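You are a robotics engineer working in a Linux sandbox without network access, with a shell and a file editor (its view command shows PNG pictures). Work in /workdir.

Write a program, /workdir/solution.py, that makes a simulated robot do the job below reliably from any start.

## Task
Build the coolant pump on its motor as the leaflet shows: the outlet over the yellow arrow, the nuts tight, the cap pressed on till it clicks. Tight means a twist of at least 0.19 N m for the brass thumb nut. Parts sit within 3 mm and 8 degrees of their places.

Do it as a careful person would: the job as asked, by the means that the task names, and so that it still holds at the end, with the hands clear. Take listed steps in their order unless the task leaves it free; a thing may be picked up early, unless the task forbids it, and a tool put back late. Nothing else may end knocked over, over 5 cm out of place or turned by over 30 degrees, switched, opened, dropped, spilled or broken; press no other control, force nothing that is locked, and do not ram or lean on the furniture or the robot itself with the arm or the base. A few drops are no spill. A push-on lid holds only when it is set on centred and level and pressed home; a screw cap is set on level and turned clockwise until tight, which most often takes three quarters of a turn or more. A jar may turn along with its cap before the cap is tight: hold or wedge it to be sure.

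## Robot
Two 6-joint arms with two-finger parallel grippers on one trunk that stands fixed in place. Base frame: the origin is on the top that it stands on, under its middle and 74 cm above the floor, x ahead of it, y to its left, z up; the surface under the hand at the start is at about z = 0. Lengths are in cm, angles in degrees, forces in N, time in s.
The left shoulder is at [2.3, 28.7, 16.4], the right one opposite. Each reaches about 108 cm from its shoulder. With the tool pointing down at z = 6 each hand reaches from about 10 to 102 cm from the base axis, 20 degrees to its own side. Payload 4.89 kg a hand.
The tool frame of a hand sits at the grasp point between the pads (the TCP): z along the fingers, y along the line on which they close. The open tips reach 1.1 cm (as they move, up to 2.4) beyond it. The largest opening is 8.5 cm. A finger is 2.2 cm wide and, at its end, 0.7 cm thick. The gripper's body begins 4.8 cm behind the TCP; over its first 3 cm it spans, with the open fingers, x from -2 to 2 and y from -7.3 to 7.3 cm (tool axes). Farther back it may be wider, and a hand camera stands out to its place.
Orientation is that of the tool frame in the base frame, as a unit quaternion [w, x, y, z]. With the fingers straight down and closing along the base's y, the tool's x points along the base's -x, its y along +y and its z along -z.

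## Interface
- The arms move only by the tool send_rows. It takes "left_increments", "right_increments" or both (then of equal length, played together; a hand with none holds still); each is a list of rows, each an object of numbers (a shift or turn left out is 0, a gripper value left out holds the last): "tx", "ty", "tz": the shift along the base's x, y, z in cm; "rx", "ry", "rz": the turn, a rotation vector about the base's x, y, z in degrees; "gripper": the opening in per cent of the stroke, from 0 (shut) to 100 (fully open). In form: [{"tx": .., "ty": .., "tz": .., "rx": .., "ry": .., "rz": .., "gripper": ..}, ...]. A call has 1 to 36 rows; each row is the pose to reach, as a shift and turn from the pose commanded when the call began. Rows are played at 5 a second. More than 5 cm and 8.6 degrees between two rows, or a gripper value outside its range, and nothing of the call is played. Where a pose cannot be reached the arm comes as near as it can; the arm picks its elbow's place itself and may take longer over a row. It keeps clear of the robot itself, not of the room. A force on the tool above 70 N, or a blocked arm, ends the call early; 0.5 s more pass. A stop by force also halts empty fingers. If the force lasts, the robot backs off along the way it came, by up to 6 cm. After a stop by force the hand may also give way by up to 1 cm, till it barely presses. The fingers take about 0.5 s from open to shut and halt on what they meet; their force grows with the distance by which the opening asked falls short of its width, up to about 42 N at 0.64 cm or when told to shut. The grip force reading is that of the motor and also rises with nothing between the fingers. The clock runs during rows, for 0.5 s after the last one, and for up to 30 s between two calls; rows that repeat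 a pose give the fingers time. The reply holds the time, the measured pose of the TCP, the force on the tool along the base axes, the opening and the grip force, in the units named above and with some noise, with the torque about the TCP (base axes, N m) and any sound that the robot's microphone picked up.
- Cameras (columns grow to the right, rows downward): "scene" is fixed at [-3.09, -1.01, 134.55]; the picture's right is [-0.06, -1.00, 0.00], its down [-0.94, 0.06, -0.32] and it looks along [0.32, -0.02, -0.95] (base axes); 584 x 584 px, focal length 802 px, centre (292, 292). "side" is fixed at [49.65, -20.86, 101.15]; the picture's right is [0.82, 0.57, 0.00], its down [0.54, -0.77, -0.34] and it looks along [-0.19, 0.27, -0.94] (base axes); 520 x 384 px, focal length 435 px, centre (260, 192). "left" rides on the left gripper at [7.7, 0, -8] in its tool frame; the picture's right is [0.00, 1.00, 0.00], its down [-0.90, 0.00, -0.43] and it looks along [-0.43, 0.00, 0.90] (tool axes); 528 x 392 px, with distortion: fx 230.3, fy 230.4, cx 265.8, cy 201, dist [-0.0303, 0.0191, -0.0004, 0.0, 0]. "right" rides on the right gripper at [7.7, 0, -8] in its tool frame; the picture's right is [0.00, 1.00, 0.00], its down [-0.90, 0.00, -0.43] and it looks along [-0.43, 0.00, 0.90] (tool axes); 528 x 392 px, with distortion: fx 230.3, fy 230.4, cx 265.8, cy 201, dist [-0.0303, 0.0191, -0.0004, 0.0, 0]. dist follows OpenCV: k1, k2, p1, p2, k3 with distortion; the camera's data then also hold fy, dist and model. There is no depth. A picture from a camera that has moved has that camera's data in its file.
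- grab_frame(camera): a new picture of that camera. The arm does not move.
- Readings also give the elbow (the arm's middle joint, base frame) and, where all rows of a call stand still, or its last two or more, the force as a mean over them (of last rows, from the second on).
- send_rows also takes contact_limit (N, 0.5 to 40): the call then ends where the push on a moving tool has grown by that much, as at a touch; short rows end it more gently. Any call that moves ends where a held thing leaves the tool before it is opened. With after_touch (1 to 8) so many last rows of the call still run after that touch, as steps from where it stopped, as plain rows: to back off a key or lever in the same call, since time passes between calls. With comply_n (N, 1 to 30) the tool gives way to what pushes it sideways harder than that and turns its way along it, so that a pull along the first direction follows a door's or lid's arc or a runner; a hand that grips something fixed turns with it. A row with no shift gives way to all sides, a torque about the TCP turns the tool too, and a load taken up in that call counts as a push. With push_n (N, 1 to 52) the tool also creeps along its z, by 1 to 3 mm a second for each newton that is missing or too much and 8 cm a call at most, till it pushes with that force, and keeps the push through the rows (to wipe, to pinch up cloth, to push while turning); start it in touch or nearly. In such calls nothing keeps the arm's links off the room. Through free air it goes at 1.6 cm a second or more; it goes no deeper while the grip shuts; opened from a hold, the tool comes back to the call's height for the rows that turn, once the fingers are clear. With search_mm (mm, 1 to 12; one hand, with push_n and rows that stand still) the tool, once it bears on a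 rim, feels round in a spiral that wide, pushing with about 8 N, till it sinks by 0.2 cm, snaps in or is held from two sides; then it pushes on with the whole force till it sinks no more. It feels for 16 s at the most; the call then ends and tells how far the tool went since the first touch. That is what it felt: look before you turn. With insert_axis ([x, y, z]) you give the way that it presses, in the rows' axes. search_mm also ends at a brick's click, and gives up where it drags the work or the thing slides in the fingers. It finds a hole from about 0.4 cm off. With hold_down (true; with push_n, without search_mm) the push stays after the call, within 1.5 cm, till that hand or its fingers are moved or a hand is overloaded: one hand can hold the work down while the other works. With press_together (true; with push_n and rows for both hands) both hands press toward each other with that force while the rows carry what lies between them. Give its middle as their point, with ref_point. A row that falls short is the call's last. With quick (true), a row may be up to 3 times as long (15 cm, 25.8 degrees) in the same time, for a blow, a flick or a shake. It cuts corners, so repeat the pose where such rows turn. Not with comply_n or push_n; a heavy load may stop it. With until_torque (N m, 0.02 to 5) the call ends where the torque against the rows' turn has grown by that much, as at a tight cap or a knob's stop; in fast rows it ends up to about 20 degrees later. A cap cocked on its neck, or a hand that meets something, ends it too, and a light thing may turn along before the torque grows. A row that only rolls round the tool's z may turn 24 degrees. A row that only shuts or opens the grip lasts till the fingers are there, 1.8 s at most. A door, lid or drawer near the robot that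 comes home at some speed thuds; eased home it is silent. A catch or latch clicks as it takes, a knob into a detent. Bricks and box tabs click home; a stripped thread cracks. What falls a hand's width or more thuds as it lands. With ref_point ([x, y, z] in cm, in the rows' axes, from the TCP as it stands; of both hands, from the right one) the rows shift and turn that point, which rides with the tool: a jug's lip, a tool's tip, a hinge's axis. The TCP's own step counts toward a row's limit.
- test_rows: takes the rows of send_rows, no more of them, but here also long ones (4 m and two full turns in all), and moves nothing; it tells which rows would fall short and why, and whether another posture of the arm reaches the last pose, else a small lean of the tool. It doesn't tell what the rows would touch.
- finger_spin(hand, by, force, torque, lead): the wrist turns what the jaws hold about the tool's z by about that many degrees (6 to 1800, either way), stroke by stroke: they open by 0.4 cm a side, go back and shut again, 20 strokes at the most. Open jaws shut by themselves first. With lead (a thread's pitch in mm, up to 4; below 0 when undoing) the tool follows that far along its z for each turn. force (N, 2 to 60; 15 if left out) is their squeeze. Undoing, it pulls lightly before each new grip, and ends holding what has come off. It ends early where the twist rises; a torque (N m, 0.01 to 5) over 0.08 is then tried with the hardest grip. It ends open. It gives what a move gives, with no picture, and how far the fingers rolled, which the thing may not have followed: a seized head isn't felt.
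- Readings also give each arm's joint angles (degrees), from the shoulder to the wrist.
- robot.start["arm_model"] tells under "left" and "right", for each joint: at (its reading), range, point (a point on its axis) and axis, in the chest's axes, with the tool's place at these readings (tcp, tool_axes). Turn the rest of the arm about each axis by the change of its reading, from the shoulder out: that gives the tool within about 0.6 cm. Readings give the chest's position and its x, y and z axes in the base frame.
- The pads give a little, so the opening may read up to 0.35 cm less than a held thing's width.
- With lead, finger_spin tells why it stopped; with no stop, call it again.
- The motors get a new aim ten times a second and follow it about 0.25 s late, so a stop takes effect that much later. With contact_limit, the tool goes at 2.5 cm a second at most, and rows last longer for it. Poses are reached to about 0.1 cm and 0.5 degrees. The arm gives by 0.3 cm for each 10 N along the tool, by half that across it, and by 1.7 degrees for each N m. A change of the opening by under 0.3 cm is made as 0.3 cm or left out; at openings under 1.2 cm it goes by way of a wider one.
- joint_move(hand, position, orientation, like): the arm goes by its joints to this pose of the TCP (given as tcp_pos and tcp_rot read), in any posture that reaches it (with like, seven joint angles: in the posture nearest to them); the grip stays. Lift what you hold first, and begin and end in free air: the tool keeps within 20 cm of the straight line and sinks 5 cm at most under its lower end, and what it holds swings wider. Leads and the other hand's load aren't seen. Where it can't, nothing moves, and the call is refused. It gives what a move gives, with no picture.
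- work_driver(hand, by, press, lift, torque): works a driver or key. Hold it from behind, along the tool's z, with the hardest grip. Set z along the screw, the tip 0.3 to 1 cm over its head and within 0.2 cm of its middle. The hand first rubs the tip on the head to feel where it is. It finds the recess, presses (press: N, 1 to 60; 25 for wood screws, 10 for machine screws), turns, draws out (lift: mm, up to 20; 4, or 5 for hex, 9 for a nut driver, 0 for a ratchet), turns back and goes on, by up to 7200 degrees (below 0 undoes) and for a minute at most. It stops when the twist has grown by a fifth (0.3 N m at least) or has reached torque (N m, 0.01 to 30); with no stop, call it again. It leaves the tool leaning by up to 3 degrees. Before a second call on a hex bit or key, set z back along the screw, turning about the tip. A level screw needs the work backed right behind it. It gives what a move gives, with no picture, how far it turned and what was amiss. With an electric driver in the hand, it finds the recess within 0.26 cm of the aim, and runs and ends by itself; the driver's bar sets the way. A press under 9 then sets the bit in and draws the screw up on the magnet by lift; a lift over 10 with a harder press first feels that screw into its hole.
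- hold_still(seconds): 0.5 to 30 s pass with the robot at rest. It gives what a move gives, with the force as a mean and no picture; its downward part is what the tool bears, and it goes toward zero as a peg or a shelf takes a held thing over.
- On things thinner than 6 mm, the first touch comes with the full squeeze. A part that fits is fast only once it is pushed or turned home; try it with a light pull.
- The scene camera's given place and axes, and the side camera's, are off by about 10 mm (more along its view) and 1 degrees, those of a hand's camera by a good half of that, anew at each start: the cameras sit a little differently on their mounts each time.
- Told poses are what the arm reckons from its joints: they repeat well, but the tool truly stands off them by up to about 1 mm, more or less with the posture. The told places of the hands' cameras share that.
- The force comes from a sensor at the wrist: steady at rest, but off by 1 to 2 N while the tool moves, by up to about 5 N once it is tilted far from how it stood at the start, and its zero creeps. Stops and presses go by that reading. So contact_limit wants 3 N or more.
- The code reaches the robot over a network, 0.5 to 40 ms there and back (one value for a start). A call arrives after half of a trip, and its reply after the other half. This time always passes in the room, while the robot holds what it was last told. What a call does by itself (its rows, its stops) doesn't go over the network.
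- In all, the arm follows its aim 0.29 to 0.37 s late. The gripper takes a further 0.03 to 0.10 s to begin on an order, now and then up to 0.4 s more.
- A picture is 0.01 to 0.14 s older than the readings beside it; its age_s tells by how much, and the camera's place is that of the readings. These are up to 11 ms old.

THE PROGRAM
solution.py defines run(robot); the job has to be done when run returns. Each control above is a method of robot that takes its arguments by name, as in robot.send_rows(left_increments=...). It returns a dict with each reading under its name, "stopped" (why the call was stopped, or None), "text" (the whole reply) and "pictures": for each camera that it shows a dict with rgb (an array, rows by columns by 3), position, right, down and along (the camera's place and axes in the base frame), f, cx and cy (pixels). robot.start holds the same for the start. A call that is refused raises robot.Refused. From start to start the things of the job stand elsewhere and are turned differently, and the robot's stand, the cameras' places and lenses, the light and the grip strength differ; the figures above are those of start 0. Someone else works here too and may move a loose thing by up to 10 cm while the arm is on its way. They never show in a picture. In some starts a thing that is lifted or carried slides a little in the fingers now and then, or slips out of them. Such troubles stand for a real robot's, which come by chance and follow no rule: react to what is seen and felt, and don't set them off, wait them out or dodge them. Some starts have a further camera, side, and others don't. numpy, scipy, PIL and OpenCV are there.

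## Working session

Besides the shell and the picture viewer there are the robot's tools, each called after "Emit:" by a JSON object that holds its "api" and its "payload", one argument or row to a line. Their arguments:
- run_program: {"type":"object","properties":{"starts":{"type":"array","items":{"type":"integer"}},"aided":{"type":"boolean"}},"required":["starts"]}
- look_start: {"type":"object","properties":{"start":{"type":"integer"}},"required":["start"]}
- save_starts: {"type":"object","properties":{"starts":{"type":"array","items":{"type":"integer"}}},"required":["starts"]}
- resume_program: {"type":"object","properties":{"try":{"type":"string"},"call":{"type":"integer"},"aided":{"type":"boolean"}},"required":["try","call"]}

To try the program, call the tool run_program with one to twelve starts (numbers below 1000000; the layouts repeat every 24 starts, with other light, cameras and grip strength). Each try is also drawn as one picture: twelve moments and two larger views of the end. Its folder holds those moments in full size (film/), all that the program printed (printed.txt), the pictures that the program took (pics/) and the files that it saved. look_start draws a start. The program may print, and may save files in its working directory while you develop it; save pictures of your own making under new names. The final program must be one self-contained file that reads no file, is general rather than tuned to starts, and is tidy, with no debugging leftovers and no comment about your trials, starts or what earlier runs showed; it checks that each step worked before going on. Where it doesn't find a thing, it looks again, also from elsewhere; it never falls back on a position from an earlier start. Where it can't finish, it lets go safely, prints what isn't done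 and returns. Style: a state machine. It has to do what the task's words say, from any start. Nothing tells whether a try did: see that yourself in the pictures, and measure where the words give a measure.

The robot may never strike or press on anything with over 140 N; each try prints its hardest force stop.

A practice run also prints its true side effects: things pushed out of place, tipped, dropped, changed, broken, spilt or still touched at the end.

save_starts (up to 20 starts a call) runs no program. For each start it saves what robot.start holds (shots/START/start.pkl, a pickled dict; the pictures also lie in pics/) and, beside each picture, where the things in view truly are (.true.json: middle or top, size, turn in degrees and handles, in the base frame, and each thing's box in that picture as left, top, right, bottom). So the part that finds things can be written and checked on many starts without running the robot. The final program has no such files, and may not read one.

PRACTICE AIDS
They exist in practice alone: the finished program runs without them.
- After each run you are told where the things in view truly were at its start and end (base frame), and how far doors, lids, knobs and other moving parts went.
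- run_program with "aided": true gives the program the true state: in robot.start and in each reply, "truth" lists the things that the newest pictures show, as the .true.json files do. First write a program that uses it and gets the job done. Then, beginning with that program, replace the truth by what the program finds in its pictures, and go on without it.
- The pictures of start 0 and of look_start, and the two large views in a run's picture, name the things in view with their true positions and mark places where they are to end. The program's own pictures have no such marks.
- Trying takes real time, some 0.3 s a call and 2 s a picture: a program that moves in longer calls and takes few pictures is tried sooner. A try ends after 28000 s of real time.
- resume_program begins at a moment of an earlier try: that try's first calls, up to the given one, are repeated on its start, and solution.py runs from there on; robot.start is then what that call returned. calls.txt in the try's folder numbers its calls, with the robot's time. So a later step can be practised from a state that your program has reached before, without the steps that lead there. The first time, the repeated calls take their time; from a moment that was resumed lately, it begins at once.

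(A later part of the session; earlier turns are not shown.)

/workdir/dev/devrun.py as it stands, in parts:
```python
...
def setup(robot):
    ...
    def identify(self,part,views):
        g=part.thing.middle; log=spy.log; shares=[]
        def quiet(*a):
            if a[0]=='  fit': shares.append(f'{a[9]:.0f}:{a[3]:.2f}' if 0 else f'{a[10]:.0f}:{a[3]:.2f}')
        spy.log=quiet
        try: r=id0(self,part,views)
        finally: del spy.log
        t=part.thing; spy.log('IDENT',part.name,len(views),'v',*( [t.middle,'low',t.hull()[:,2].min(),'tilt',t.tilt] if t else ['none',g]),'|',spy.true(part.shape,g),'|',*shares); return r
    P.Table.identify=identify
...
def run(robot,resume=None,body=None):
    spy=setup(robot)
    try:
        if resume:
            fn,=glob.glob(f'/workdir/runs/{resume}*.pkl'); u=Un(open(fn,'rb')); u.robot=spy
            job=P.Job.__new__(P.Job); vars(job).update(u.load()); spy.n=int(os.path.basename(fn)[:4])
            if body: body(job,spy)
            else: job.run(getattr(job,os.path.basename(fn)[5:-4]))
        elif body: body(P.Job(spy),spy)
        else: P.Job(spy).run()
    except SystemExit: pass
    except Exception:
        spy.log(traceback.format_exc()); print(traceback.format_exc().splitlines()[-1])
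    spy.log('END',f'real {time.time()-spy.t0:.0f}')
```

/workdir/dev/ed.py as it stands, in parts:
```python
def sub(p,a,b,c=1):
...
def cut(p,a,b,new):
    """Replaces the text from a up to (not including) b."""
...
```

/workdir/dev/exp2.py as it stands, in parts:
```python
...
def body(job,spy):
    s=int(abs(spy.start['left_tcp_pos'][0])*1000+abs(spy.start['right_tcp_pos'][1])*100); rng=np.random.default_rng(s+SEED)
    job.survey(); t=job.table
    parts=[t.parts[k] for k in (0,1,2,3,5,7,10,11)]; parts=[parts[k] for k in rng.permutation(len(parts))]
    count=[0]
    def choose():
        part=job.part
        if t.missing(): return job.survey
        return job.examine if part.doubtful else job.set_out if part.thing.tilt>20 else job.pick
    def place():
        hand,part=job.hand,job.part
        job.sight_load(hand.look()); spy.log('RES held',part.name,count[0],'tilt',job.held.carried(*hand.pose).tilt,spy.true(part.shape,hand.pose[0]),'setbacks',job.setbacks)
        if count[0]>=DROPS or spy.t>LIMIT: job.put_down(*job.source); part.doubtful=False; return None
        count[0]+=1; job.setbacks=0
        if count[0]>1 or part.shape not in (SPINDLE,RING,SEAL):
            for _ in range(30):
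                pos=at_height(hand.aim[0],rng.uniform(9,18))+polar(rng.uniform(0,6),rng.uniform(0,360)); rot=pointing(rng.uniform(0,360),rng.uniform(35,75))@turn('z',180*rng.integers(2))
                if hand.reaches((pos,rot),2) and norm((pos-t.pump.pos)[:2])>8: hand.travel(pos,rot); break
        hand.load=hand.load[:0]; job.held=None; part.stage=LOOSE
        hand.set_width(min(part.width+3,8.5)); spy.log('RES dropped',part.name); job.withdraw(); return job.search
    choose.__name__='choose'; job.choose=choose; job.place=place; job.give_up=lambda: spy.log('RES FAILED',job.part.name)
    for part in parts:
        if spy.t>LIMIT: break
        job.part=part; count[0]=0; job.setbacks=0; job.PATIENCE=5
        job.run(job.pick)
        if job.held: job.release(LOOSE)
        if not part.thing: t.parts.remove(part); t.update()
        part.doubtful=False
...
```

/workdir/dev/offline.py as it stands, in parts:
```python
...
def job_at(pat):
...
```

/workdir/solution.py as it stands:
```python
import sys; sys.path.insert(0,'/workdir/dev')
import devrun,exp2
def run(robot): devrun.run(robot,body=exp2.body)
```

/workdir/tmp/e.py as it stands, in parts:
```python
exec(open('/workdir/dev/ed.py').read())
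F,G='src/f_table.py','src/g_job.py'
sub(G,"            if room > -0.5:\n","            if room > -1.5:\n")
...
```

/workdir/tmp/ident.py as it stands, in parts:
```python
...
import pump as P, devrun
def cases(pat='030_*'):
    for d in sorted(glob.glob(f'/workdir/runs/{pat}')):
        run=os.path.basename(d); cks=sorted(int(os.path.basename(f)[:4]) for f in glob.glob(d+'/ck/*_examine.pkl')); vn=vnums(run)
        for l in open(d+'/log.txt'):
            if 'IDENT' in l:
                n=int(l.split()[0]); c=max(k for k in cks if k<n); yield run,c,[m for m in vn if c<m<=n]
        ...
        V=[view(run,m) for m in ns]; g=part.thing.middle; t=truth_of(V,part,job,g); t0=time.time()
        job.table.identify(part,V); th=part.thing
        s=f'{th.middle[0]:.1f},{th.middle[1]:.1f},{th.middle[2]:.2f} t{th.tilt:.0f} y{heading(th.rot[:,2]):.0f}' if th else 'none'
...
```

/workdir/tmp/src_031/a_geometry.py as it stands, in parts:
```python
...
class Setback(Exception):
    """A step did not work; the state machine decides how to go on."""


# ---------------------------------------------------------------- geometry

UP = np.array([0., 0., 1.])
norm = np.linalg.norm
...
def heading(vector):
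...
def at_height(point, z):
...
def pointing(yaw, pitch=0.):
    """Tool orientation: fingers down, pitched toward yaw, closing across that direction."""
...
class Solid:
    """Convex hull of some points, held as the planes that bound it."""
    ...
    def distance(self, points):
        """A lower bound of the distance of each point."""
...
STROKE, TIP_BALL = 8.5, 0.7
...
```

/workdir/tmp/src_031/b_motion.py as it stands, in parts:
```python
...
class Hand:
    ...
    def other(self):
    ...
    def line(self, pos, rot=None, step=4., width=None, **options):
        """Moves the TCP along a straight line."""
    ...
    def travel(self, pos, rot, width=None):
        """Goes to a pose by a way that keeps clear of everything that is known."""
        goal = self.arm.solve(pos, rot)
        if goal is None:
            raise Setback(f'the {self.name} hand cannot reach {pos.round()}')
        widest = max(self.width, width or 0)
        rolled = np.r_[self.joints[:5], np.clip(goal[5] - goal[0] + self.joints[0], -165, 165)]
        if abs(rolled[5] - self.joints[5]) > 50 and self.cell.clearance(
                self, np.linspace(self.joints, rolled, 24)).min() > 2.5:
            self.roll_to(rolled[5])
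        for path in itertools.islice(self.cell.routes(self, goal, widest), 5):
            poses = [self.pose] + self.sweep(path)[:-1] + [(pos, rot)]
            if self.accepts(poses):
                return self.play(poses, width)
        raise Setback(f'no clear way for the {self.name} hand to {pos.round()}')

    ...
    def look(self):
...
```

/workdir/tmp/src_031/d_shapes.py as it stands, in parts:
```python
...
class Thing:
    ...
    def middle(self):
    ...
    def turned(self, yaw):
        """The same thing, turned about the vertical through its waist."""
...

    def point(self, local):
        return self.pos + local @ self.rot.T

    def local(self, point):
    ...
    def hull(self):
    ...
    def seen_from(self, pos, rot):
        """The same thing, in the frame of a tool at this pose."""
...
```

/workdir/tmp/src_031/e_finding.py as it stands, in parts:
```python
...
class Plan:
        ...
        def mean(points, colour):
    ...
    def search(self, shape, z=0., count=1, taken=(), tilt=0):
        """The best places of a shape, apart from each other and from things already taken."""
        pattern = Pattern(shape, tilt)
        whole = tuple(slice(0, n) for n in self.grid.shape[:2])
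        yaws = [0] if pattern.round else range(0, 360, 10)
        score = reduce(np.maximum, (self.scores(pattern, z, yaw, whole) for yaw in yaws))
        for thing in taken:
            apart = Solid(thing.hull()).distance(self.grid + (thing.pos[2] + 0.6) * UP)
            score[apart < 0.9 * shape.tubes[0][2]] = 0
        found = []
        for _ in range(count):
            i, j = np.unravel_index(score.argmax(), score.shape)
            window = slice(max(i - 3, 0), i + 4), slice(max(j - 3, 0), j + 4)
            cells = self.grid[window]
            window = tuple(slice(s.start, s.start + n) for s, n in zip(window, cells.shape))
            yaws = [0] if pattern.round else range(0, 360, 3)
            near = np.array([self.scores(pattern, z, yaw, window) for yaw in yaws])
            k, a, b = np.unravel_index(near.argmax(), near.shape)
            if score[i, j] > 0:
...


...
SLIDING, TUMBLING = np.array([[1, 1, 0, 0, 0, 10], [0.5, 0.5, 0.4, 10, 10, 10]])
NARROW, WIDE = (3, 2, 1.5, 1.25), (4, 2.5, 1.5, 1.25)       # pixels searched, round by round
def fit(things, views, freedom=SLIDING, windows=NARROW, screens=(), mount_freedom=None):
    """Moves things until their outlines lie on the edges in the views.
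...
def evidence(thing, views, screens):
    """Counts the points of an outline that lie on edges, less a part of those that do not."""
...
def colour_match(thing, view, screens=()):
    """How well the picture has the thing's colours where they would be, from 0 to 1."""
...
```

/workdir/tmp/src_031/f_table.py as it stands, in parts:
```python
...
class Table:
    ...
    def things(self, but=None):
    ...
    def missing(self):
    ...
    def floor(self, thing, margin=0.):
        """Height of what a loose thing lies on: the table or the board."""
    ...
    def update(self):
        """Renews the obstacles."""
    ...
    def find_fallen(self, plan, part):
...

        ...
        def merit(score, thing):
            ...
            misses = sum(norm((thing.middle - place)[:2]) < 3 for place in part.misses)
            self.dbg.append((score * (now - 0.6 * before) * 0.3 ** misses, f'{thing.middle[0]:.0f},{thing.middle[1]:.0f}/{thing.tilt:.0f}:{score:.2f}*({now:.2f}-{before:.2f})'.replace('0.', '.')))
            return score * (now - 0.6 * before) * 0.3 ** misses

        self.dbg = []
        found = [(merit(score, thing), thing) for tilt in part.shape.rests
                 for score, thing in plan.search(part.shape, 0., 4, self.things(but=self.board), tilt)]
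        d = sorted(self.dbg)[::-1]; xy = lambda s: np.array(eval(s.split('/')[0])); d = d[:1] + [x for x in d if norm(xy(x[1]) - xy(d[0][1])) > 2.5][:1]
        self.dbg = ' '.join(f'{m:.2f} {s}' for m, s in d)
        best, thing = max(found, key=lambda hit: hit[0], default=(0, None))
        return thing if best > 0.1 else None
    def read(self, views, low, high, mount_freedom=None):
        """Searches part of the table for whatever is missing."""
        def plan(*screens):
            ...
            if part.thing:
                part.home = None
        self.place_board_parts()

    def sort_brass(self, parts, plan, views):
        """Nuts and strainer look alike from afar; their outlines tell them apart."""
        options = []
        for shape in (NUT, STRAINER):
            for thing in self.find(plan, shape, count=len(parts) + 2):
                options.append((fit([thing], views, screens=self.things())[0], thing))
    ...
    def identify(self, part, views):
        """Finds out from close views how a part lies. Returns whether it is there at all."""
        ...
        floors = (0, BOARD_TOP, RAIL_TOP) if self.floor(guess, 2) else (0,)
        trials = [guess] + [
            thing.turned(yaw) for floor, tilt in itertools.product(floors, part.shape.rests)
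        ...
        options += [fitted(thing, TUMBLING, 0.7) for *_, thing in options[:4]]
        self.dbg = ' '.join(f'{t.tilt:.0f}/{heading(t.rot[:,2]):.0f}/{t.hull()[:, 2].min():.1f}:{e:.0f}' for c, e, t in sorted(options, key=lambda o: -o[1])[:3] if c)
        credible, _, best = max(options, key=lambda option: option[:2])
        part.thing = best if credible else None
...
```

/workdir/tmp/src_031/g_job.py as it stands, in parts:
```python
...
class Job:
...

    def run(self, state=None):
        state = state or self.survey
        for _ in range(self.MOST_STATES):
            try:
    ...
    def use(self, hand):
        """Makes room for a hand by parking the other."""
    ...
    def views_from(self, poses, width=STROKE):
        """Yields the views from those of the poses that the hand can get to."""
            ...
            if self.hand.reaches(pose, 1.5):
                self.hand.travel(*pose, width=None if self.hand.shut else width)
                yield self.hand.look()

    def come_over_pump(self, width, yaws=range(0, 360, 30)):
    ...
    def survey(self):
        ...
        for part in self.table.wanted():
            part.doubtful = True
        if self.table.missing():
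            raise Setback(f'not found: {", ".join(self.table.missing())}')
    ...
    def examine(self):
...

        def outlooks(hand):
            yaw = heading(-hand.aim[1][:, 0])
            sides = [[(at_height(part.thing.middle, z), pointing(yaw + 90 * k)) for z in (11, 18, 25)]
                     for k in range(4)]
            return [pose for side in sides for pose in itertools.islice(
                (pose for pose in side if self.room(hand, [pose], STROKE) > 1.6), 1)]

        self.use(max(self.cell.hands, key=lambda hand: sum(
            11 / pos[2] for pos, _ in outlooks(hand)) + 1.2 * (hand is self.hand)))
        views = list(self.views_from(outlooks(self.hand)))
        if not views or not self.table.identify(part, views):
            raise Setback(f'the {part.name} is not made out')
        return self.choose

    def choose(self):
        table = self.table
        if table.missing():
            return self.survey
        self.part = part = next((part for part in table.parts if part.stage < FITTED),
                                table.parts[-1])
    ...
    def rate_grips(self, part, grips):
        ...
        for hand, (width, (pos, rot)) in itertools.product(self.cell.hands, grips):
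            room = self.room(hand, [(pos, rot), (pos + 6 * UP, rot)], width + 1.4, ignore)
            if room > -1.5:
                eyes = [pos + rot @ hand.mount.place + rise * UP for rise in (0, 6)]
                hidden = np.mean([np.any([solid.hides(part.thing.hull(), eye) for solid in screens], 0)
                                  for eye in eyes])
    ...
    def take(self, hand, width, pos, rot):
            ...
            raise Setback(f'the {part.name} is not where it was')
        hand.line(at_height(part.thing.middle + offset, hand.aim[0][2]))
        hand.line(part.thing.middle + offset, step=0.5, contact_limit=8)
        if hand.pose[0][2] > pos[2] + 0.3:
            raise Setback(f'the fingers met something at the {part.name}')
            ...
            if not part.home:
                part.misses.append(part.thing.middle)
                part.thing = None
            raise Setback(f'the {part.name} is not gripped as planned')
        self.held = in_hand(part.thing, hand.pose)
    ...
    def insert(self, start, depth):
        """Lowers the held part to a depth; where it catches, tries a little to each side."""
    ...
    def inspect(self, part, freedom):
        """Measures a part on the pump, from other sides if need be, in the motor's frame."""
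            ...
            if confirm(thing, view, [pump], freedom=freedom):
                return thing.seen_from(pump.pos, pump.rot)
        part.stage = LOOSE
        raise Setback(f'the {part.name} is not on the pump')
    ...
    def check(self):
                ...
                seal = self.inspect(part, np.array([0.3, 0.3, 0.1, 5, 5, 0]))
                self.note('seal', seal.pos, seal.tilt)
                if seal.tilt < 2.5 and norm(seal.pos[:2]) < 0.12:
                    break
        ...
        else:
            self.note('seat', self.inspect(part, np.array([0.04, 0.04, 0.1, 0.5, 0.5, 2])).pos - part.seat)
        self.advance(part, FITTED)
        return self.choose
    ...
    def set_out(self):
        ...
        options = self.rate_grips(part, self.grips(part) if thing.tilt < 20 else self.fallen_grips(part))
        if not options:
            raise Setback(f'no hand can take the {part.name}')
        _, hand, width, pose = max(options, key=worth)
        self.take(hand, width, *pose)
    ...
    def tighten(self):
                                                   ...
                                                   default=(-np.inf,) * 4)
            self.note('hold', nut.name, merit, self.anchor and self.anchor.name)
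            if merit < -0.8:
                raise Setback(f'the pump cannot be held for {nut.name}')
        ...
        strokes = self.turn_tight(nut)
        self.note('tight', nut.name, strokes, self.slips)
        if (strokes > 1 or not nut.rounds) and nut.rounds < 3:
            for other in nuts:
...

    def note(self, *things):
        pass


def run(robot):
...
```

```bash
cd /workdir; cat > tmp/e1.py <<'EOF'
exec(open('/workdir/dev/ed.py').read())
# --- dev-only lines are marked and stripped by the final build
sub('src/g_job.py',"""    def run(self, state=None):
        state = state or self.survey
""","""    def run(self):
        state = self.survey
        state = vars(self).pop('first', state)  # DEV
""")
sub('src/g_job.py',"self.note('seal', seal.pos, seal.tilt)\n","self.note('seal', seal.pos, seal.tilt)  # DEV\n")
sub('src/g_job.py',"""            self.note('seat', self.inspect(part, np.array([0.04, 0.04, 0.1, 0.5, 0.5, 2])).pos - part.seat)
""","""            self.inspect(part, np.array([0.04, 0.04, 0.1, 0.5, 0.5, 2]))
""")
sub('src/g_job.py',"self.anchor and self.anchor.name)\n","self.anchor and self.anchor.name)  # DEV\n")
sub('src/g_job.py',"strokes, self.slips)\n","strokes, self.slips)  # DEV\n")
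sub('src/g_job.py',"""
    def note(self, *things):
        pass
""","")
sub('src/g_job.py',"""                return thing.seen_from(pump.pos, pump.rot)
""","""                self.note('seat', pump.local(thing.pos) - part.seat)  # DEV
                return thing.seen_from(pump.pos, pump.rot)
""")
sub('dev/devrun.py',"else: job.run(getattr(job,os.path.basename(fn)[5:-4]))","else: job.first=getattr(job,os.path.basename(fn)[5:-4]); job.run()")
sub('dev/exp2.py',"job.run(job.pick)","job.first=job.pick; job.run()")
sub('src/f_table.py',""".replace('0.', '.')))
""",""".replace('0.', '.')))  # DEV
""")
sub('src/f_table.py',"self.dbg = []\n","self.dbg = []  # DEV\n")
sub('src/f_table.py',"> 2.5][:1]\n","> 2.5][:1]  # DEV\n")
sub('src/f_table.py',"for m, s in d)\n","for m, s in d)  # DEV\n")
sub('src/f_table.py',"[:3] if c)\n","[:3] if c)  # DEV\n")

# --- fallen things
sub('src/e_finding.py',"""        for thing in taken:
            apart = Solid(thing.hull()).distance(self.grid + (thing.pos[2] + 0.6) * UP)
            score[apart < 0.9 * shape.tubes[0][2]] = 0
""","""        _, inner, outer, *_ = shape.tubes[0]
        for thing in taken:
            if thing.shape.radius > inner:
                apart = Solid(thing.hull()).distance(self.grid + (thing.pos[2] + 0.6) * UP)
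                score[apart < 0.9 * outer] = 0
""")
sub('src/f_table.py',"""        found = [(merit(score, thing), thing) for tilt in part.shape.rests
                 for score, thing in plan.search(part.shape, 0., 4, self.things(but=self.board), tilt)]
""","""        found = [(merit(score, thing), thing) for tilt in part.shape.rests
                 for score, thing in plan.search(part.shape, 0., 4, self.things(but=self.board), tilt)
                 if self.sheet.distance(thing.middle[None])[0] > -0.5]
""")
sub('src/d_shapes.py',"""    def point(self, local):
""","""    def lies_like(self, other):
        lever = max(self.shape.radius, self.shape.height / 2)
        return max(norm(self.middle - other.middle), lever * norm((self.rot - other.rot)[:, 2])) < 0.33

    def point(self, local):
""")
cut('src/f_table.py',"        trials = [guess] + [","        part.home = None\n        if part.thing:\n            part.doubtful","""        trials = [thing.turned(yaw) for floor, tilt in itertools.product(floors, part.shape.rests)
                  for _, thing in plan.search(part.shape, floor, 1, taken, tilt)
                  for yaw in range(0, 360 if tilt % 180 else 1, 45)]

        def fitted(trial, freedom, weight):
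            thing = replace(trial)
            share, = fit([thing], views, freedom, WIDE, screens)
            credible = (share > 0.3 and thing.hull()[:, 2].min() > self.floor(thing, -1) - 0.3
                        and np.mean([colour_match(thing, view, screens) for view in views]) > 0.3)
            return credible, weight * evidence(thing, views, screens), thing

        options = sorted((fitted(trial, SLIDING, 1) for trial in trials), key=lambda o: -o[1])
        at_rest = [thing for *_, thing in options]
        options += [fitted(thing, TUMBLING, 0.7) for thing in at_rest[:4] + [guess]]
        self.dbg = ' '.join(f'{t.tilt:.0f}/{heading(t.rot[:,2]):.0f}/{t.hull()[:, 2].min():.1f}:{e:.0f}' for c, e, t in sorted(options, key=lambda o: -o[1])[:3] if c)  # DEV
        credible, _, best = max(options, key=lambda option: option[:2])
        part.thing = next(filter(best.lies_like, at_rest), best) if credible else None
""")
sub('src/f_table.py',"""        part.home = None
        if part.thing:
            part.doubtful = False
        else:
            part.misses.append(guess.middle)
        self.update()
        return bool(part.thing)
""","""        part.home, part.doubtful = None, False
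        self.update()
""")
sub('src/f_table.py',"""        part.thing = next(filter(best.lies_like, at_rest), best) if credible else None
        part.home, part.doubtful = None, False
        self.update()
""","""        if credible:
            part.thing = next(filter(best.lies_like, at_rest), best)
            part.home, part.doubtful = None, False
            self.update()
        return credible

    def dismiss(self, part):
        \"\"\"Gives up a place where a part seemed to be.\"\"\"
        part.misses.append(part.thing.middle)
        part.thing, part.home, part.doubtful = None, None, True
        self.update()
""")
sub('src/g_job.py',"""            part.doubtful = True
        if self.table.missing():""","""            part.doubtful, part.misses = True, []
        if self.table.missing():""")
cut('src/g_job.py',"        def outlooks(hand):","    def choose(self)","""        def outlooks(hand):
            poses = []
            for yaw in heading(-hand.aim[1][:, 0]) + 35 * self.setbacks + np.arange(0, 360, 90):
                rots = [pointing(yaw, pitch) for pitch in (0, -30, 30)]
                side = ((at_height(part.thing.middle, 0) - away * rot[:, 2], rot)
                        for away in (11, 18, 25) for rot in rots)
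                poses += itertools.islice(
                    (pose for pose in side if self.room(hand, [pose], STROKE) > 1.6), 1)
            return poses

        self.use(max(self.cell.hands, key=lambda hand: 1.2 * (hand is self.hand) + sum(
            -11 * rot[2, 2] ** 3 / pos[2] for pos, rot in outlooks(hand))))
        views = list(self.views_from(outlooks(self.hand)))
        if not views or not self.table.identify(part, views):
            self.table.dismiss(part)
            raise Setback(f'the {part.name} is not made out')
        return self.choose

""")
sub('src/a_geometry.py',"""    \"\"\"A step did not work; the state machine decides how to go on.\"\"\"
""","""    \"\"\"A step did not work; the state machine decides how to go on.\"\"\"


class NoWay(Setback):
    \"\"\"A move was not begun, because no clear way for it was found.\"\"\"
""")
sub('src/b_motion.py',"raise Setback(f'no clear way","raise NoWay(f'no clear way")
sub('src/b_motion.py',"raise Setback(f'the {self.name} hand cannot reach","raise NoWay(f'the {self.name} hand cannot reach")
sub('src/g_job.py',"""                self.hand.travel(*pose, width=None if self.hand.shut else width)
                yield self.hand.look()
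""","""                with suppress(NoWay):
                    self.hand.travel(*pose, width=None if self.hand.shut else width)
                    yield self.hand.look()
""")
sub('src/g_job.py',"""            room = self.room(hand, [(pos, rot), (pos + 6 * UP, rot)], width + 1.4, ignore)
            if room > -1.5:
""","""            room = self.room(hand, [(pos, rot), (pos + 6 * UP, rot)], width + 1.4, ignore)
            if room > -1.5:
                room = min(room, self.room(hand, [(pos, rot)], width, ignore))
""")
sub('src/g_job.py',"""        hand.line(at_height(part.thing.middle + offset, hand.aim[0][2]))
        hand.line(part.thing.middle + offset, step=0.5, contact_limit=8)
""","""        pos = part.thing.middle + offset
        hand.line(at_height(pos, hand.aim[0][2]))
        hand.line(pos, step=0.5, contact_limit=8)
""")
sub('src/g_job.py',"""                part.misses.append(part.thing.middle)
                part.thing = None
""","""                table.dismiss(part)
""")
sub('src/g_job.py',"""        if not options:
            raise Setback(f'no hand can take""","""        if not options:
            self.table.dismiss(part)
            raise Setback(f'no hand can take""")
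EOF
python3 tmp/e1.py && cat > dev/build.sh <<'EOF'
#!/bin/sh
cat /workdir/src/[a-z]_*.py > /workdir/dev/pump.py
grep -v '# DEV$' /workdir/dev/pump.py > /workdir/dev/final.py
EOF
sh dev/build.sh; python3 -c "
import sys; sys.path.insert(0,'dev'); import final, pump"; grep -n 'dbg\|note' dev/final.py; sed -i "s/pat='030_\*'/pat='03[01]_*'/" tmp/ident.py; sed -i 's/job.table.identify(part,V); th=part.thing/th=job.table.identify(part,V) and part.thing/' tmp/ident.py; sed -i "s/t=part.thing; spy.log('IDENT'/t=r and part.thing; spy.log('IDENT'/" dev/devrun.py; time sh tmp/both.sh; grep -c ok tmp/i.txt; grep BAD tmp/i.txt | grep -v '| none' | cut -c1-150
```

```text
150
BAD start0 745 ust ring 60.9,20.2,0.94 t90 y-178 | 59.1,16.2,0.8 t90 103/174/0.0:30 77/-6/0.1:28 11/146/0.4:13
BAD start0 820 ust ring 60.8,20.6,1.03 t113 y173 | 59.1,16.2,0.8 t90 113/173/0.1:17 90/174/-0.0:17 90/-6/-0.0:17
BAD start11 208 ust ring none | 40.6,16.1,1.6 t6 
BAD start11 244 ust ring 40.6,16.1,1.65 t0 y0 | 40.6,16.1,1.6 t6 10/132/1.4:69 0/0/1.4:65 6/-102/1.2:22
BAD start17 526 cap 51.0,-14.6,0.88 t180 y0 | 45.7,-16.5,5.9 t0 179/65/0.1:204 5/74/0.2:87 0/0/0.0:47
BAD start19 585 r casing none | 51.9,27.0,7.0 t0 
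BAD start19 615 r casing none | 51.9,27.0,7.0 t0 
BAD start19 645 r casing none | 51.9,27.0,7.0 t0 
BAD start19 675 r casing none | 51.9,27.0,7.0 t0 
BAD start2 230 cap 17.3,-30.3,1.12 t5 y65 | 19.9,-23.8,5.9 t0 5/65/0.1:100 167/-111/-0.0:53
BAD start2 570 ust ring none | 38.9,27.2,5.3 t180 
BAD start2 600 ust ring none | 38.9,27.2,5.3 t180 
BAD start2 630 ust ring none | 38.9,27.2,5.3 t180 
BAD start2 660 ust ring none | 38.9,27.2,5.3 t180 
BAD start20 496 strainer 43.5,14.2,0.93 t72 y-31 | 39.3,10.1,1.1 t0 72/-31/0.0:63 74/-31/0.2:58 74/-31/0.2:51
BAD start22 502 impeller 26.7,43.0,1.50 t0 y0 | 28.5,38.2,1.5 t0 0/0/0.0:242 0/130/0.0:174
BAD start22 524 impeller 31.3,39.2,1.50 t0 y0 | 28.5,38.2,1.5 t0 0/0/0.0:232 0/140/0.1:191
BAD start23 734 impeller 24.2,17.2,1.50 t180 y0 | 19.0,21.0,6.5 t0 180/0/0.0:281 179/75/0.0:201 179/75/0.0:201
BAD start3 201 mb nut 1 41.2,8.1,1.04 t45 y134 | 41.3,8.1,1.2 t90 38/138/-0.0:33 45/86/0.1:17 44/-80/0.0:14
BAD start5 233 cap none | 31.2,-18.1,5.9 t0 
BAD start5 263 cap none | 31.2,-18.1,5.9 t0 
BAD start5 293 cap none | 31.2,-18.1,5.9 t0 
BAD start5 323 cap none | 31.2,-18.1,5.9 t0 
BAD start5 366 mb nut 1 none | 41.8,0.8,0.8 t0 
BAD start5 396 mb nut 1 none | 41.8,0.8,0.8 t0 
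BAD start5 426 mb nut 1 none | 41.8,0.8,0.8 t0 
BAD start5 456 mb nut 1 none | 41.8,0.8,0.8 t0 
BAD start5 497 strainer 51.5,24.8,0.93 t72 y163 | 52.8,25.4,1.1 t0 74/163/0.2:91 72/163/0.0:89 73/163/0.2:86
BAD start5 531 strainer 46.2,27.0,1.05 t0 y0 | 52.8,25.4,1.1 t0 0/0/0.0:114 0/-171/0.1:107 0/-164/0.1:105
BAD start5 573 strainer 46.9,28.1,1.05 t180 y-0 | 52.8,25.4,1.1 t0 180/-0/0.0:165 179/-146/-0.1:123 7/-143/-0.0:35
BAD start5 605 strainer 45.7,27.5,0.93 t72 y-10 | 52.8,25.4,1.1 t0 72/-10/0.0:128 74/-10/0.1:96 75/-10/0.1:95
BAD start5 652 strainer 46.0,27.1,1.05 t0 y0 | 52.8,25.4,1.1 t0 0/0/0.0:91 2/-91/0.1:84 4/-88/0.1:78
BAD start7 316 mb nut 1 none | 28.8,-2.1,5.7 t0 
BAD start7 344 mb nut 1 none | 28.8,-2.1,5.7 t0 
BAD start7 372 mb nut 1 none | 28.8,-2.1,5.7 t0 
BAD start7 400 mb nut 1 none | 28.8,-2.1,5.7 t0 
BAD start7 437 strainer 23.8,20.7,1.05 t180 y0 | 28.8,16.9,1.1 t0 180/0/0.0:133 177/14/-0.0:103 0/0/0.0:50
real	5m12.795s
user	10m14.004s
sys	0m1.285s
```

```bash
cd /workdir; grep -h 'IDENT' runs/031_*/log.txt -H | grep -E '\[(5[3-9]|6[0-9])\.' | cut -c1-130 | head -20; cat > tmp/t5.py <<'EOF'
import sys; sys.path.insert(0,'/workdir/dev')
from offline import *
import re
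for d in sorted(glob.glob('/workdir/runs/031_*')):
    run=os.path.basename(d); job=None
    for l in open(d+'/log.txt'):
        m=re.search(r'IDENT.*? v \[(\S+) (\S+) (\S+)\]',l)
        if m and float(m[1])>50:
            job=job or job_at(run+'/ck/*pick')
            p=np.array([[float(m[k]) for k in (1,2,3)]]); print(run,l.split()[0],p[0],job.table.sheet.distance(p))
EOF
python3 tmp/t5.py
```

```text
runs/031_start0/log.txt: 140  156.9 IDENT cap 4 v [56.08 1.27 0.88] low 0.00 tilt 180.00 | true 49.70 -5.40 z[5.0, 6.8] yaw -144 t
runs/031_start0/log.txt: 265  301.7 IDENT cap 3 v [55.37 10.17 1.16] low 0.25 tilt 178.46 | true 55.30 10.20 z[0.0, 1.8] yaw 61 ti
runs/031_start0/log.txt: 745  766.6 IDENT lower thrust ring 3 v [60.76 20.19 0.97] low 0.00 tilt 102.78 | true 59.10 16.20 z[-0.3,
runs/031_start0/log.txt: 820  822.6 IDENT lower thrust ring 4 v [60.71 20.16 0.94] low -0.00 tilt 90.00 | true 59.10 16.20 z[-0.3,
runs/031_start20/log.txt: 151  172.8 IDENT lower thrust ring 4 v [68.47 26.58 0.79] low -0.15 tilt 87.67 | true 68.40 26.60 z[-0.3
runs/031_start23/log.txt: 101  124.8 IDENT thumb nut 1 4 v [55.90 -9.90 1.04] low 0.00 tilt 45.00 | true 37.00 -17.50 z[0.0, 1.5] 
runs/031_start3/log.txt: 232  247.2 IDENT thumb nut 1 3 v [54.90 18.58 1.24] low -0.01 tilt 78.27 | true 41.20 8.00 z[-0.4, 2.7] y
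runs/031_start3/log.txt: 282  298.0 IDENT thumb nut 1 4 v [54.72 -4.30 1.04] low -0.19 tilt 90.48 | true 47.00 -13.50 z[0.0, 1.5] 
runs/031_start6/log.txt: 469  536.5 IDENT thumb nut 1 3 v [54.63 -15.11 1.22] low 0.00 tilt 90.00 | true 33.50 -12.20 z[0.0, 1.5] 
031_start0 140 [56.08  1.27  0.88] [1.02]
031_start0 265 [55.37 10.17  1.16] [2.58]
031_start0 745 [60.76 20.19  0.97] [-0.97]
031_start0 820 [60.71 20.16  0.94] [-0.94]
031_start20 151 [68.47 26.58  0.79] [7.24]
031_start20 184 [52.16 21.07  0.8 ] [6.08]
031_start20 274 [70.76 34.21  1.8 ] [12.72]
031_start20 304 [52.05 20.99  1.59] [6.47]
031_start20 346 [52.11 24.17  1.82] [8.73]
031_start20 375 [52.07 21.02  1.63] [6.5]
031_start20 437 [51.97 20.96  1.56] [6.48]
031_start23 101 [55.9  -9.9   1.04] [-1.04]
031_start3 232 [54.9  18.58  1.24] [-0.63]
031_start3 282 [54.72 -4.3   1.04] [-1.04]
031_start6 469 [ 54.63 -15.11   1.22] [-1.2]
```

```bash
cd /workdir; cat > dev/wrapper.py <<'EOF'
import sys; sys.path.insert(0,'/workdir/dev')
import devrun
def run(robot): devrun.run(robot)
EOF
cp dev/wrapper.py solution.py; mkdir -p tmp/src_032; cp src/* tmp/src_032/; du -sh runs; df -h /workdir | tail -1
```

```text
6.2G	runs
/dev/vda        252G  7.7G   74G  10% /
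```

Emit:
{"api": "run_program", "payload": {
  "starts": [41,42,43,44,45,46,47,36],
  "aided": true
}}

```text
start 41: the program ran to its end; ended at 879 s after 604 calls; force stops 0; side effects: none; picture: runs/032_start41/film.png
truly, at the start (base frame, cm): pump motor middle [29.6, -16.4, 8.9], turned 133.0 degrees; white rear casing middle [-6.2, -8.2, 2.1], turned 121.0 degrees; ceramic spindle middle [9.6, 7.8, 3.4], turned -36.0 degrees; carbon thrust ring middle [12.1, 3.6, 1.7], turned -36.0 degrees; carbon thrust ring middle [14.5, 7.0, 1.7], turned -36.0 degrees; green impeller middle [21.4, 21.4, 1.5], turned -136.0 degrees; red casing seal middle [18.5, 1.4, 1.6], turned -36.0 degrees; black front casing middle [38.6, -27.8, 2.3], turned 7.0 degrees; brass inlet strainer middle [33.6, -3.3, 1.1], turned -30.0 degrees; brass thumb nut middle [55.7, -29.9, 0.8], turned 85.0 degrees; brass thumb nut middle [26.9, -5.6, 0.8], turned -122.0 degrees; brass thumb nut middle [31.6, -44.4, 0.8], turned 159.0 degrees; orange inlet cap middle [45.8, -16.5, 0.9], turned 178.0 degrees; pump leaflet middle [50.9, 9.7, 13.3], turned -34.0 degrees
truly, at the end (base frame, cm): pump motor middle [30.1, -16.6, 8.9], turned 132.0 degrees; white rear casing middle [30.1, -15.8, 11.5], turned 74.0 degrees; carbon thrust ring middle [30.1, -15.8, 14.4], turned -45.0 degrees; carbon thrust ring middle [30.1, -15.8, 10.9], turned -68.0 degrees; green impeller middle [30.0, -15.9, 12.7], turned 161.0 degrees; red casing seal middle [30.2, -15.8, 13.3], turned -62.0 degrees; black front casing middle [28.9, -16.1, 15.8], turned 131.0 degrees; brass inlet strainer middle [30.2, -15.8, 17.7], turned -3.0 degrees; brass thumb nut middle [34.4, -17.2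, 16.8], turned 111.0 degrees; brass thumb nut middle [29.2, -11.4, 16.8], turned -131.0 degrees; brass thumb nut middle [26.7, -18.8, 16.8], turned 156.0 degrees; orange inlet cap middle [30.1, -15.8, 18.2], turned 175.0 degrees; pump leaflet middle [50.9, 9.7, 13.3], turned -34.0 degrees; pump parts board middle [12.8, 5.5, 1.1], turned -36.0 degrees
The pump is built.

start 42: the program ran to its end; ended at 886 s after 619 calls; force stops 0; side effects: none; picture: runs/032_start42/film.png
truly, at the start (base frame, cm): pump motor middle [26.6, -7.6, 8.9], turned -132.0 degrees; white rear casing middle [19.2, 13.6, 2.1], turned -162.0 degrees; ceramic spindle middle [5.7, 8.5, 3.4], turned -44.0 degrees; carbon thrust ring middle [7.5, 4.0, 1.7], turned -44.0 degrees; carbon thrust ring middle [10.5, 7.0, 1.7], turned -44.0 degrees; green impeller middle [-2.6, -10.1, 1.5], turned -177.0 degrees; red casing seal middle [13.6, 0.9, 1.6], turned -44.0 degrees; black front casing middle [7.6, -20.1, 2.3], turned 139.0 degrees; brass inlet strainer middle [12.0, -12.4, 1.1], turned -165.0 degrees; brass thumb nut middle [32.2, -19.2, 0.8], turned 21.0 degrees; brass thumb nut middle [53.1, -37.3, 0.8], turned 22.0 degrees; brass thumb nut middle [48.4, -30.5, 0.8], turned -56.0 degrees; orange inlet cap middle [36.5, -35.0, 0.9], turned -125.0 degrees; pump leaflet middle [49.4, 0.7, 13.3], turned -47.0 degrees
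truly, at the end (base frame, cm): pump motor middle [27.0, -7.3, 8.9], turned -135.0 degrees; white rear casing middle [26.2, -7.4, 11.5], turned -148.0 degrees; ceramic spindle middle [26.2, -7.5, 12.7], turned 1.0 degrees; carbon thrust ring middle [26.3, -7.5, 14.4], turned -35.0 degrees; carbon thrust ring middle [26.3, -7.5, 10.9], turned -36.0 degrees; green impeller middle [26.2, -7.5, 12.7], turned 78.0 degrees; red casing seal middle [26.1, -7.4, 13.3], turned -59.0 degrees; black front casing middle [26.6, -8.7, 15.8], turned -136.0 degrees; brass inlet strainer middle [26.2, -7.4, 17.7], turned -180.0 degrees; brass thumb nut middle [21.9, -8.6, 16.8], turned 28.0 degrees; brass thumb nut middle [29.4, -10.6, 16.8], turned 30.0 degrees; brass thumb nut middle [27.4, -3.0, 16.8], turned -5.0 degrees; orange inlet cap middle [26.2, -7.4, 18.2], turned -34.0 degrees; pump leaflet middle [49.4, 0.7, 13.3], turned -47.0 degrees; pump parts board middle [8.6, 5.7, 1.1], turned -44.0 degrees
The pump is built.

start 43: the program ran to its end; ended at 862 s after 606 calls; force stops 0; side effects: none; picture: runs/032_start43/film.png
truly, at the start (base frame, cm): pump motor middle [21.9, 2.2, 8.9], turned 62.0 degrees; white rear casing middle [52.1, 25.3, 2.1], turned 83.0 degrees; ceramic spindle middle [36.5, 23.1, 3.4], turned -82.0 degrees; carbon thrust ring middle [35.1, 18.4, 1.7], turned -82.0 degrees; carbon thrust ring middle [39.3, 18.9, 1.7], turned -82.0 degrees; green impeller middle [9.3, 12.4, 1.5], turned -133.0 degrees; red casing seal middle [37.9, 12.2, 1.6], turned -82.0 degrees; black front casing middle [26.5, -25.5, 2.3], turned 69.0 degrees; brass inlet strainer middle [45.3, -8.0, 1.1], turned -58.0 degrees; brass thumb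 nut middle [46.5, -43.5, 0.8], turned -56.0 degrees; brass thumb nut middle [50.2, -23.2, 0.8], turned 75.0 degrees; brass thumb nut middle [41.1, -15.5, 0.8], turned -22.0 degrees; orange inlet cap middle [49.1, -16.6, 0.9], turned 71.0 degrees; pump leaflet middle [64.2, -11.6, 13.3], turned -89.0 degrees; pump parts board middle [37.0, 19.1, 1.1], turned -82.0 degrees
truly, at the end (base frame, cm): pump motor middle [21.8, 2.0, 8.9], turned 59.0 degrees; white rear casing middle [22.4, 2.3, 11.5], turned 66.0 degrees; carbon thrust ring middle [22.4, 2.3, 14.4], turned -21.0 degrees; carbon thrust ring middle [22.5, 2.3, 10.9], turned -85.0 degrees; green impeller middle [22.4, 2.3, 12.7], turned 150.0 degrees; red casing seal middle [22.5, 2.2, 13.3], turned -108.0 degrees; black front casing middle [21.9, 3.4, 15.8], turned 59.0 degrees; brass inlet strainer middle [22.5, 2.3, 17.7], turned -45.0 degrees; brass thumb nut middle [26.5, 4.4, 16.8], turned 2.0 degrees; brass thumb nut middle [22.4, -2.2, 16.8], turned 111.0 degrees; brass thumb nut middle [18.7, 4.6, 16.8], turned -44.0 degrees; orange inlet cap middle [22.5, 2.3, 18.2], turned 70.0 degrees; pump parts board middle [37.0, 19.1, 1.1], turned -82.0 degrees
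The pump is built.

start 44: the program ran to its end; ended at 927 s after 644 calls; force stops 0; side effects: none; picture: runs/032_start44/film.png
truly, at the start (base frame, cm): pump motor middle [30.1, 14.8, 8.9], turned -135.0 degrees; white rear casing middle [38.7, 38.8, 2.1], turned 53.0 degrees; ceramic spindle middle [49.0, 34.3, 3.4], turned -133.0 degrees; carbon thrust ring middle [44.5, 32.4, 1.7], turned -133.0 degrees; carbon thrust ring middle [47.5, 29.5, 1.7], turned -133.0 degrees; green impeller middle [46.2, 48.6, 1.5], turned -177.0 degrees; red casing seal middle [41.5, 26.3, 1.6], turned -133.0 degrees; black front casing middle [8.1, 17.2, 2.3], turned 38.0 degrees; brass inlet strainer middle [39.3, 10.1, 1.1], turned -160.0 degrees; brass thumb nut middle [25.5, -0.6, 0.8], turned 26.0 degrees; brass thumb nut middle [21.2, -7.4, 0.8], turned -120.0 degrees; brass thumb nut middle [13.5, 10.4, 0.8], turned 52.0 degrees; orange inlet cap middle [9.0, -4.2, 0.9], turned -138.0 degrees; pump leaflet middle [53.3, 0.4, 13.3], turned -142.0 degrees; pump parts board middle [46.3, 31.4, 1.1], turned -133.0 degrees
truly, at the end (base frame, cm): pump motor middle [30.5, 14.3, 8.9], turned -135.0 degrees; white rear casing middle [29.7, 14.2, 11.5], turned 8.0 degrees; ceramic spindle middle [29.6, 14.3, 12.7], turned 134.0 degrees; carbon thrust ring middle [29.6, 14.2, 14.4], turned -161.0 degrees; carbon thrust ring middle [29.7, 14.2, 10.9], turned -153.0 degrees; green impeller middle [29.7, 14.3, 12.7], turned 121.0 degrees; red casing seal middle [29.7, 14.2, 13.3], turned -179.0 degrees; black front casing middle [30.0, 13.0, 15.8], turned -135.0 degrees; brass inlet strainer middle [29.7, 14.2, 17.7], turned -147.0 degrees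; brass thumb nut middle [30.8, 18.6, 16.8], turned 46.0 degrees; brass thumb nut middle [32.9, 11.1, 16.8], turned -136.0 degrees; brass thumb nut middle [25.3, 13.1, 16.8], turned 61.0 degrees; orange inlet cap middle [29.6, 14.2, 18.2], turned -18.0 degrees; pump leaflet middle [53.3, 0.4, 13.3], turned -142.0 degrees; pump parts board middle [46.3, 31.4, 1.1], turned -133.0 degrees
Setback: no clear way for the right hand to [31. 19. 23.].
The pump is built.

start 45: the program ran to its end; ended at 742 s after 501 calls; force stops 0; side effects: none; picture: runs/032_start45/film.png
truly, at the start (base frame, cm): pump motor middle [20.4, -32.5, 8.9], turned -131.0 degrees; white rear casing middle [41.8, -9.8, 2.1], turned -138.0 degrees; ceramic spindle middle [41.8, 23.7, 3.4], turned -90.0 degrees; carbon thrust ring middle [39.8, 19.2, 1.7], turned -90.0 degrees; carbon thrust ring middle [44.0, 19.2, 1.7], turned -90.0 degrees; green impeller middle [18.2, 24.0, 1.5], turned 155.0 degrees; red casing seal middle [41.8, 12.7, 1.6], turned -90.0 degrees; black front casing middle [15.4, 1.9, 2.3], turned 90.0 degrees; brass inlet strainer middle [26.9, 28.1, 1.1], turned -52.0 degrees; brass thumb nut middle [33.2, 5.8, 0.8], turned -84.0 degrees; brass thumb nut middle [35.7, -27.1, 0.8], turned 132.0 degrees; brass thumb nut middle [34.5, -9.3, 0.8], turned 103.0 degrees; orange inlet cap middle [27.7, -4.9, 0.9], turned -82.0 degrees; pump leaflet middle [67.7, 0.0, 13.3], turned -96.0 degrees; pump parts board middle [41.8, 19.7, 1.1], turned -90.0 degrees
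truly, at the end (base frame, cm): pump motor middle [20.4, -32.4, 8.9], turned -131.0 degrees; white rear casing middle [19.6, -32.6, 11.6], turned -118.0 degrees; ceramic spindle middle [19.7, -32.6, 12.7], turned -145.0 degrees; carbon thrust ring middle [19.7, -32.6, 14.4], turned -101.0 degrees; carbon thrust ring middle [19.7, -32.6, 11.0], turned 148.0 degrees; green impeller middle [19.7, -32.6, 12.7], turned 56.0 degrees; red casing seal middle [19.6, -32.6, 13.3], turned -131.0 degrees; black front casing middle [20.0, -33.8, 15.8], turned -131.0 degrees; brass inlet strainer middle [26.9, 28.1, 1.1], turned -52.0 degrees; brass thumb nut middle [20.4, -28.1, 16.9], turned -25.0 degrees; brass thumb nut middle [23.0, -35.5, 16.8], turned 80.0 degrees; brass thumb nut middle [15.3, -34.0, 16.9], turned 147.0 degrees; orange inlet cap middle [27.7, -4.9, 0.9], turned -82.0 degrees
Setback: the right arm fell short.
Setback: the right arm fell short.
Setback: the right arm fell short.
Setback: the right arm fell short.
Setback: the right arm fell short.
Setback: the right arm fell short.
Setback: the right arm fell short.
Setback: the right arm fell short.
Setback: the right arm fell short.
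Not done: the thumb nut 2 is not made fast.
Not done: the thumb nut 3 is not made fast.
Not done: the strainer is not fitted.
Not done: the cap is not fitted.

start 46: the program ran to its end; ended at 872 s after 620 calls; force stops 0; side effects: none; picture: runs/032_start46/film.png
truly, at the start (base frame, cm): pump motor middle [26.7, -4.3, 8.9], turned 11.0 degrees; white rear casing middle [39.6, 32.7, 2.1], turned -78.0 degrees; ceramic spindle middle [37.6, 20.0, 3.4], turned -93.0 degrees; carbon thrust ring middle [35.4, 15.6, 1.7], turned -93.0 degrees; carbon thrust ring middle [39.6, 15.4, 1.7], turned -93.0 degrees; green impeller middle [28.5, 38.2, 1.5], turned -49.0 degrees; red casing seal middle [37.1, 9.0, 1.6], turned -93.0 degrees; black front casing middle [25.8, -20.5, 2.3], turned 172.0 degrees; brass inlet strainer middle [28.8, 11.9, 1.1], turned -77.0 degrees; brass thumb nut middle [47.1, -4.7, 0.8], turned -31.0 degrees; brass thumb nut middle [29.2, -31.9, 0.8], turned -53.0 degrees; brass thumb nut middle [41.3, -5.3, 0.8], turned 132.0 degrees; orange inlet cap middle [41.6, -33.9, 0.9], turned 28.0 degrees; pump leaflet middle [65.4, -0.6, 13.3], turned -106.0 degrees; pump parts board middle [37.5, 16.0, 1.1], turned -93.0 degrees
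truly, at the end (base frame, cm): pump motor middle [26.8, -4.4, 8.9], turned 10.0 degrees; white rear casing middle [27.5, -4.8, 11.5], turned -157.0 degrees; ceramic spindle middle [27.5, -4.9, 12.7], turned -110.0 degrees; carbon thrust ring middle [27.5, -4.9, 14.4], turned -64.0 degrees; green impeller middle [27.5, -4.9, 12.7], turned -7.0 degrees; red casing seal middle [27.5, -4.8, 13.3], turned -65.0 degrees; black front casing middle [27.9, -3.6, 15.8], turned 10.0 degrees; brass inlet strainer middle [27.5, -4.8, 17.7], turned -97.0 degrees; brass thumb nut middle [26.7, -0.3, 16.8], turned -50.0 degrees; brass thumb nut middle [31.7, -6.3, 16.8], turned -56.0 degrees; brass thumb nut middle [24.1, -7.7, 16.8], turned 135.0 degrees; orange inlet cap middle [27.5, -4.8, 18.2], turned 101.0 degrees; pump parts board middle [37.5, 16.0, 1.1], turned -93.0 degrees; pump leaflet middle [65.4, -0.6, 13.3], turned -106.0 degrees
Setback: the lower thrust ring is not in the fingers.
The pump is built.

start 47: the program ran to its end; ended at 852 s after 603 calls; force stops 0; side effects: none; picture: runs/032_start47/film.png
truly, at the start (base frame, cm): pump motor middle [11.2, -15.2, 8.9], turned 80.0 degrees; white rear casing middle [-6.7, -8.8, 2.1], turned -12.0 degrees; ceramic spindle middle [7.3, 8.0, 3.4], turned -44.0 degrees; carbon thrust ring middle [9.1, 3.4, 1.7], turned -44.0 degrees; carbon thrust ring middle [12.0, 6.5, 1.7], turned -44.0 degrees; green impeller middle [20.0, 7.8, 1.5], turned 56.0 degrees; red casing seal middle [15.2, 0.4, 1.6], turned -44.0 degrees; black front casing middle [30.6, -29.2, 2.3], turned 44.0 degrees; brass inlet strainer middle [28.5, -15.1, 1.1], turned 175.0 degrees; brass thumb nut middle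 [37.0, -17.5, 0.8], turned 115.0 degrees; brass thumb nut middle [25.1, -11.1, 0.8], turned -49.0 degrees; brass thumb nut middle [42.9, -28.5, 0.8], turned 73.0 degrees; orange inlet cap middle [39.5, -35.6, 0.9], turned 123.0 degrees; pump leaflet middle [48.6, 5.4, 13.3], turned -38.0 degrees
truly, at the end (base frame, cm): pump motor middle [12.0, -14.6, 8.9], turned 74.0 degrees; white rear casing middle [12.6, -14.2, 11.5], turned -12.0 degrees; ceramic spindle middle [12.6, -14.2, 12.7], turned -117.0 degrees; green impeller middle [12.6, -14.3, 12.7], turned 87.0 degrees; red casing seal middle [12.6, -14.3, 13.3], turned -92.0 degrees; black front casing middle [11.7, -13.3, 15.8], turned 74.0 degrees; brass inlet strainer middle [12.5, -14.2, 17.7], turned -157.0 degrees; brass thumb nut middle [15.8, -11.0, 16.8], turned 154.0 degrees; brass thumb nut middle [13.7, -18.5, 16.8], turned -42.0 degrees; brass thumb nut middle [8.3, -12.9, 16.8], turned 60.0 degrees; orange inlet cap middle [12.6, -14.2, 18.2], turned -133.0 degrees; pump parts board middle [10.2, 5.2, 1.1], turned -44.0 degrees
The pump is built.

start 36: the program ran to its end; ended at 993 s after 684 calls; force stops 0; side effects: none; picture: runs/032_start36/film.png
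truly, at the start (base frame, cm): pump motor middle [30.5, -10.1, 8.9], turned -31.0 degrees; white rear casing middle [12.0, -15.3, 2.1], turned 82.0 degrees; ceramic spindle middle [12.4, 12.4, 3.4], turned -44.0 degrees; carbon thrust ring middle [14.2, 7.8, 1.7], turned -44.0 degrees; carbon thrust ring middle [17.1, 10.8, 1.7], turned -44.0 degrees; green impeller middle [17.2, -25.4, 1.5], turned 108.0 degrees; red casing seal middle [20.3, 4.7, 1.6], turned -44.0 degrees; black front casing middle [28.1, -40.9, 2.3], turned 16.0 degrees; brass inlet strainer middle [30.7, 3.9, 1.1], turned 104.0 degrees; brass thumb nut middle [50.0, -18.6, 0.8], turned 112.0 degrees; brass thumb nut middle [44.0, -42.5, 0.8], turned 5.0 degrees; brass thumb nut middle [44.5, -17.0, 0.8], turned -177.0 degrees; orange inlet cap middle [36.5, -0.1, 0.9], turned 143.0 degrees; pump leaflet middle [50.6, 7.0, 13.3], turned -43.0 degrees; pump parts board middle [15.2, 9.6, 1.1], turned -44.0 degrees
truly, at the end (base frame, cm): pump motor middle [30.5, -10.2, 8.9], turned -34.0 degrees; white rear casing middle [30.6, -11.0, 11.5], turned 94.0 degrees; ceramic spindle middle [30.6, -11.0, 12.7], turned -77.0 degrees; carbon thrust ring middle [30.6, -11.1, 14.4], turned 13.0 degrees; carbon thrust ring middle [30.6, -11.1, 10.9], turned -2.0 degrees; green impeller middle [30.6, -11.1, 12.7], turned 70.0 degrees; red casing seal middle [30.6, -11.0, 13.3], turned -79.0 degrees; black front casing middle [31.8, -10.4, 15.8], turned -34.0 degrees; brass inlet strainer middle [30.7, -11.0, 17.7], turned 71.0 degrees; brass thumb nut middle [33.2, -7.2, 16.8], turned 39.0 degrees; brass thumb nut middle [32.7, -15.0, 16.8], turned 35.0 degrees; brass thumb nut middle [26.2, -10.7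, 16.8], turned 161.0 degrees; orange inlet cap middle [30.7, -11.0, 18.2], turned 96.0 degrees; pump leaflet middle [50.6, 7.0, 13.3], turned -43.0 degrees; pump parts board middle [15.2, 9.6, 1.1], turned -44.0 degrees
Setback: stopped in row 4 (right hand): the held thing left the tool; the commanded pose is now the measured one.
The pump is built.
```

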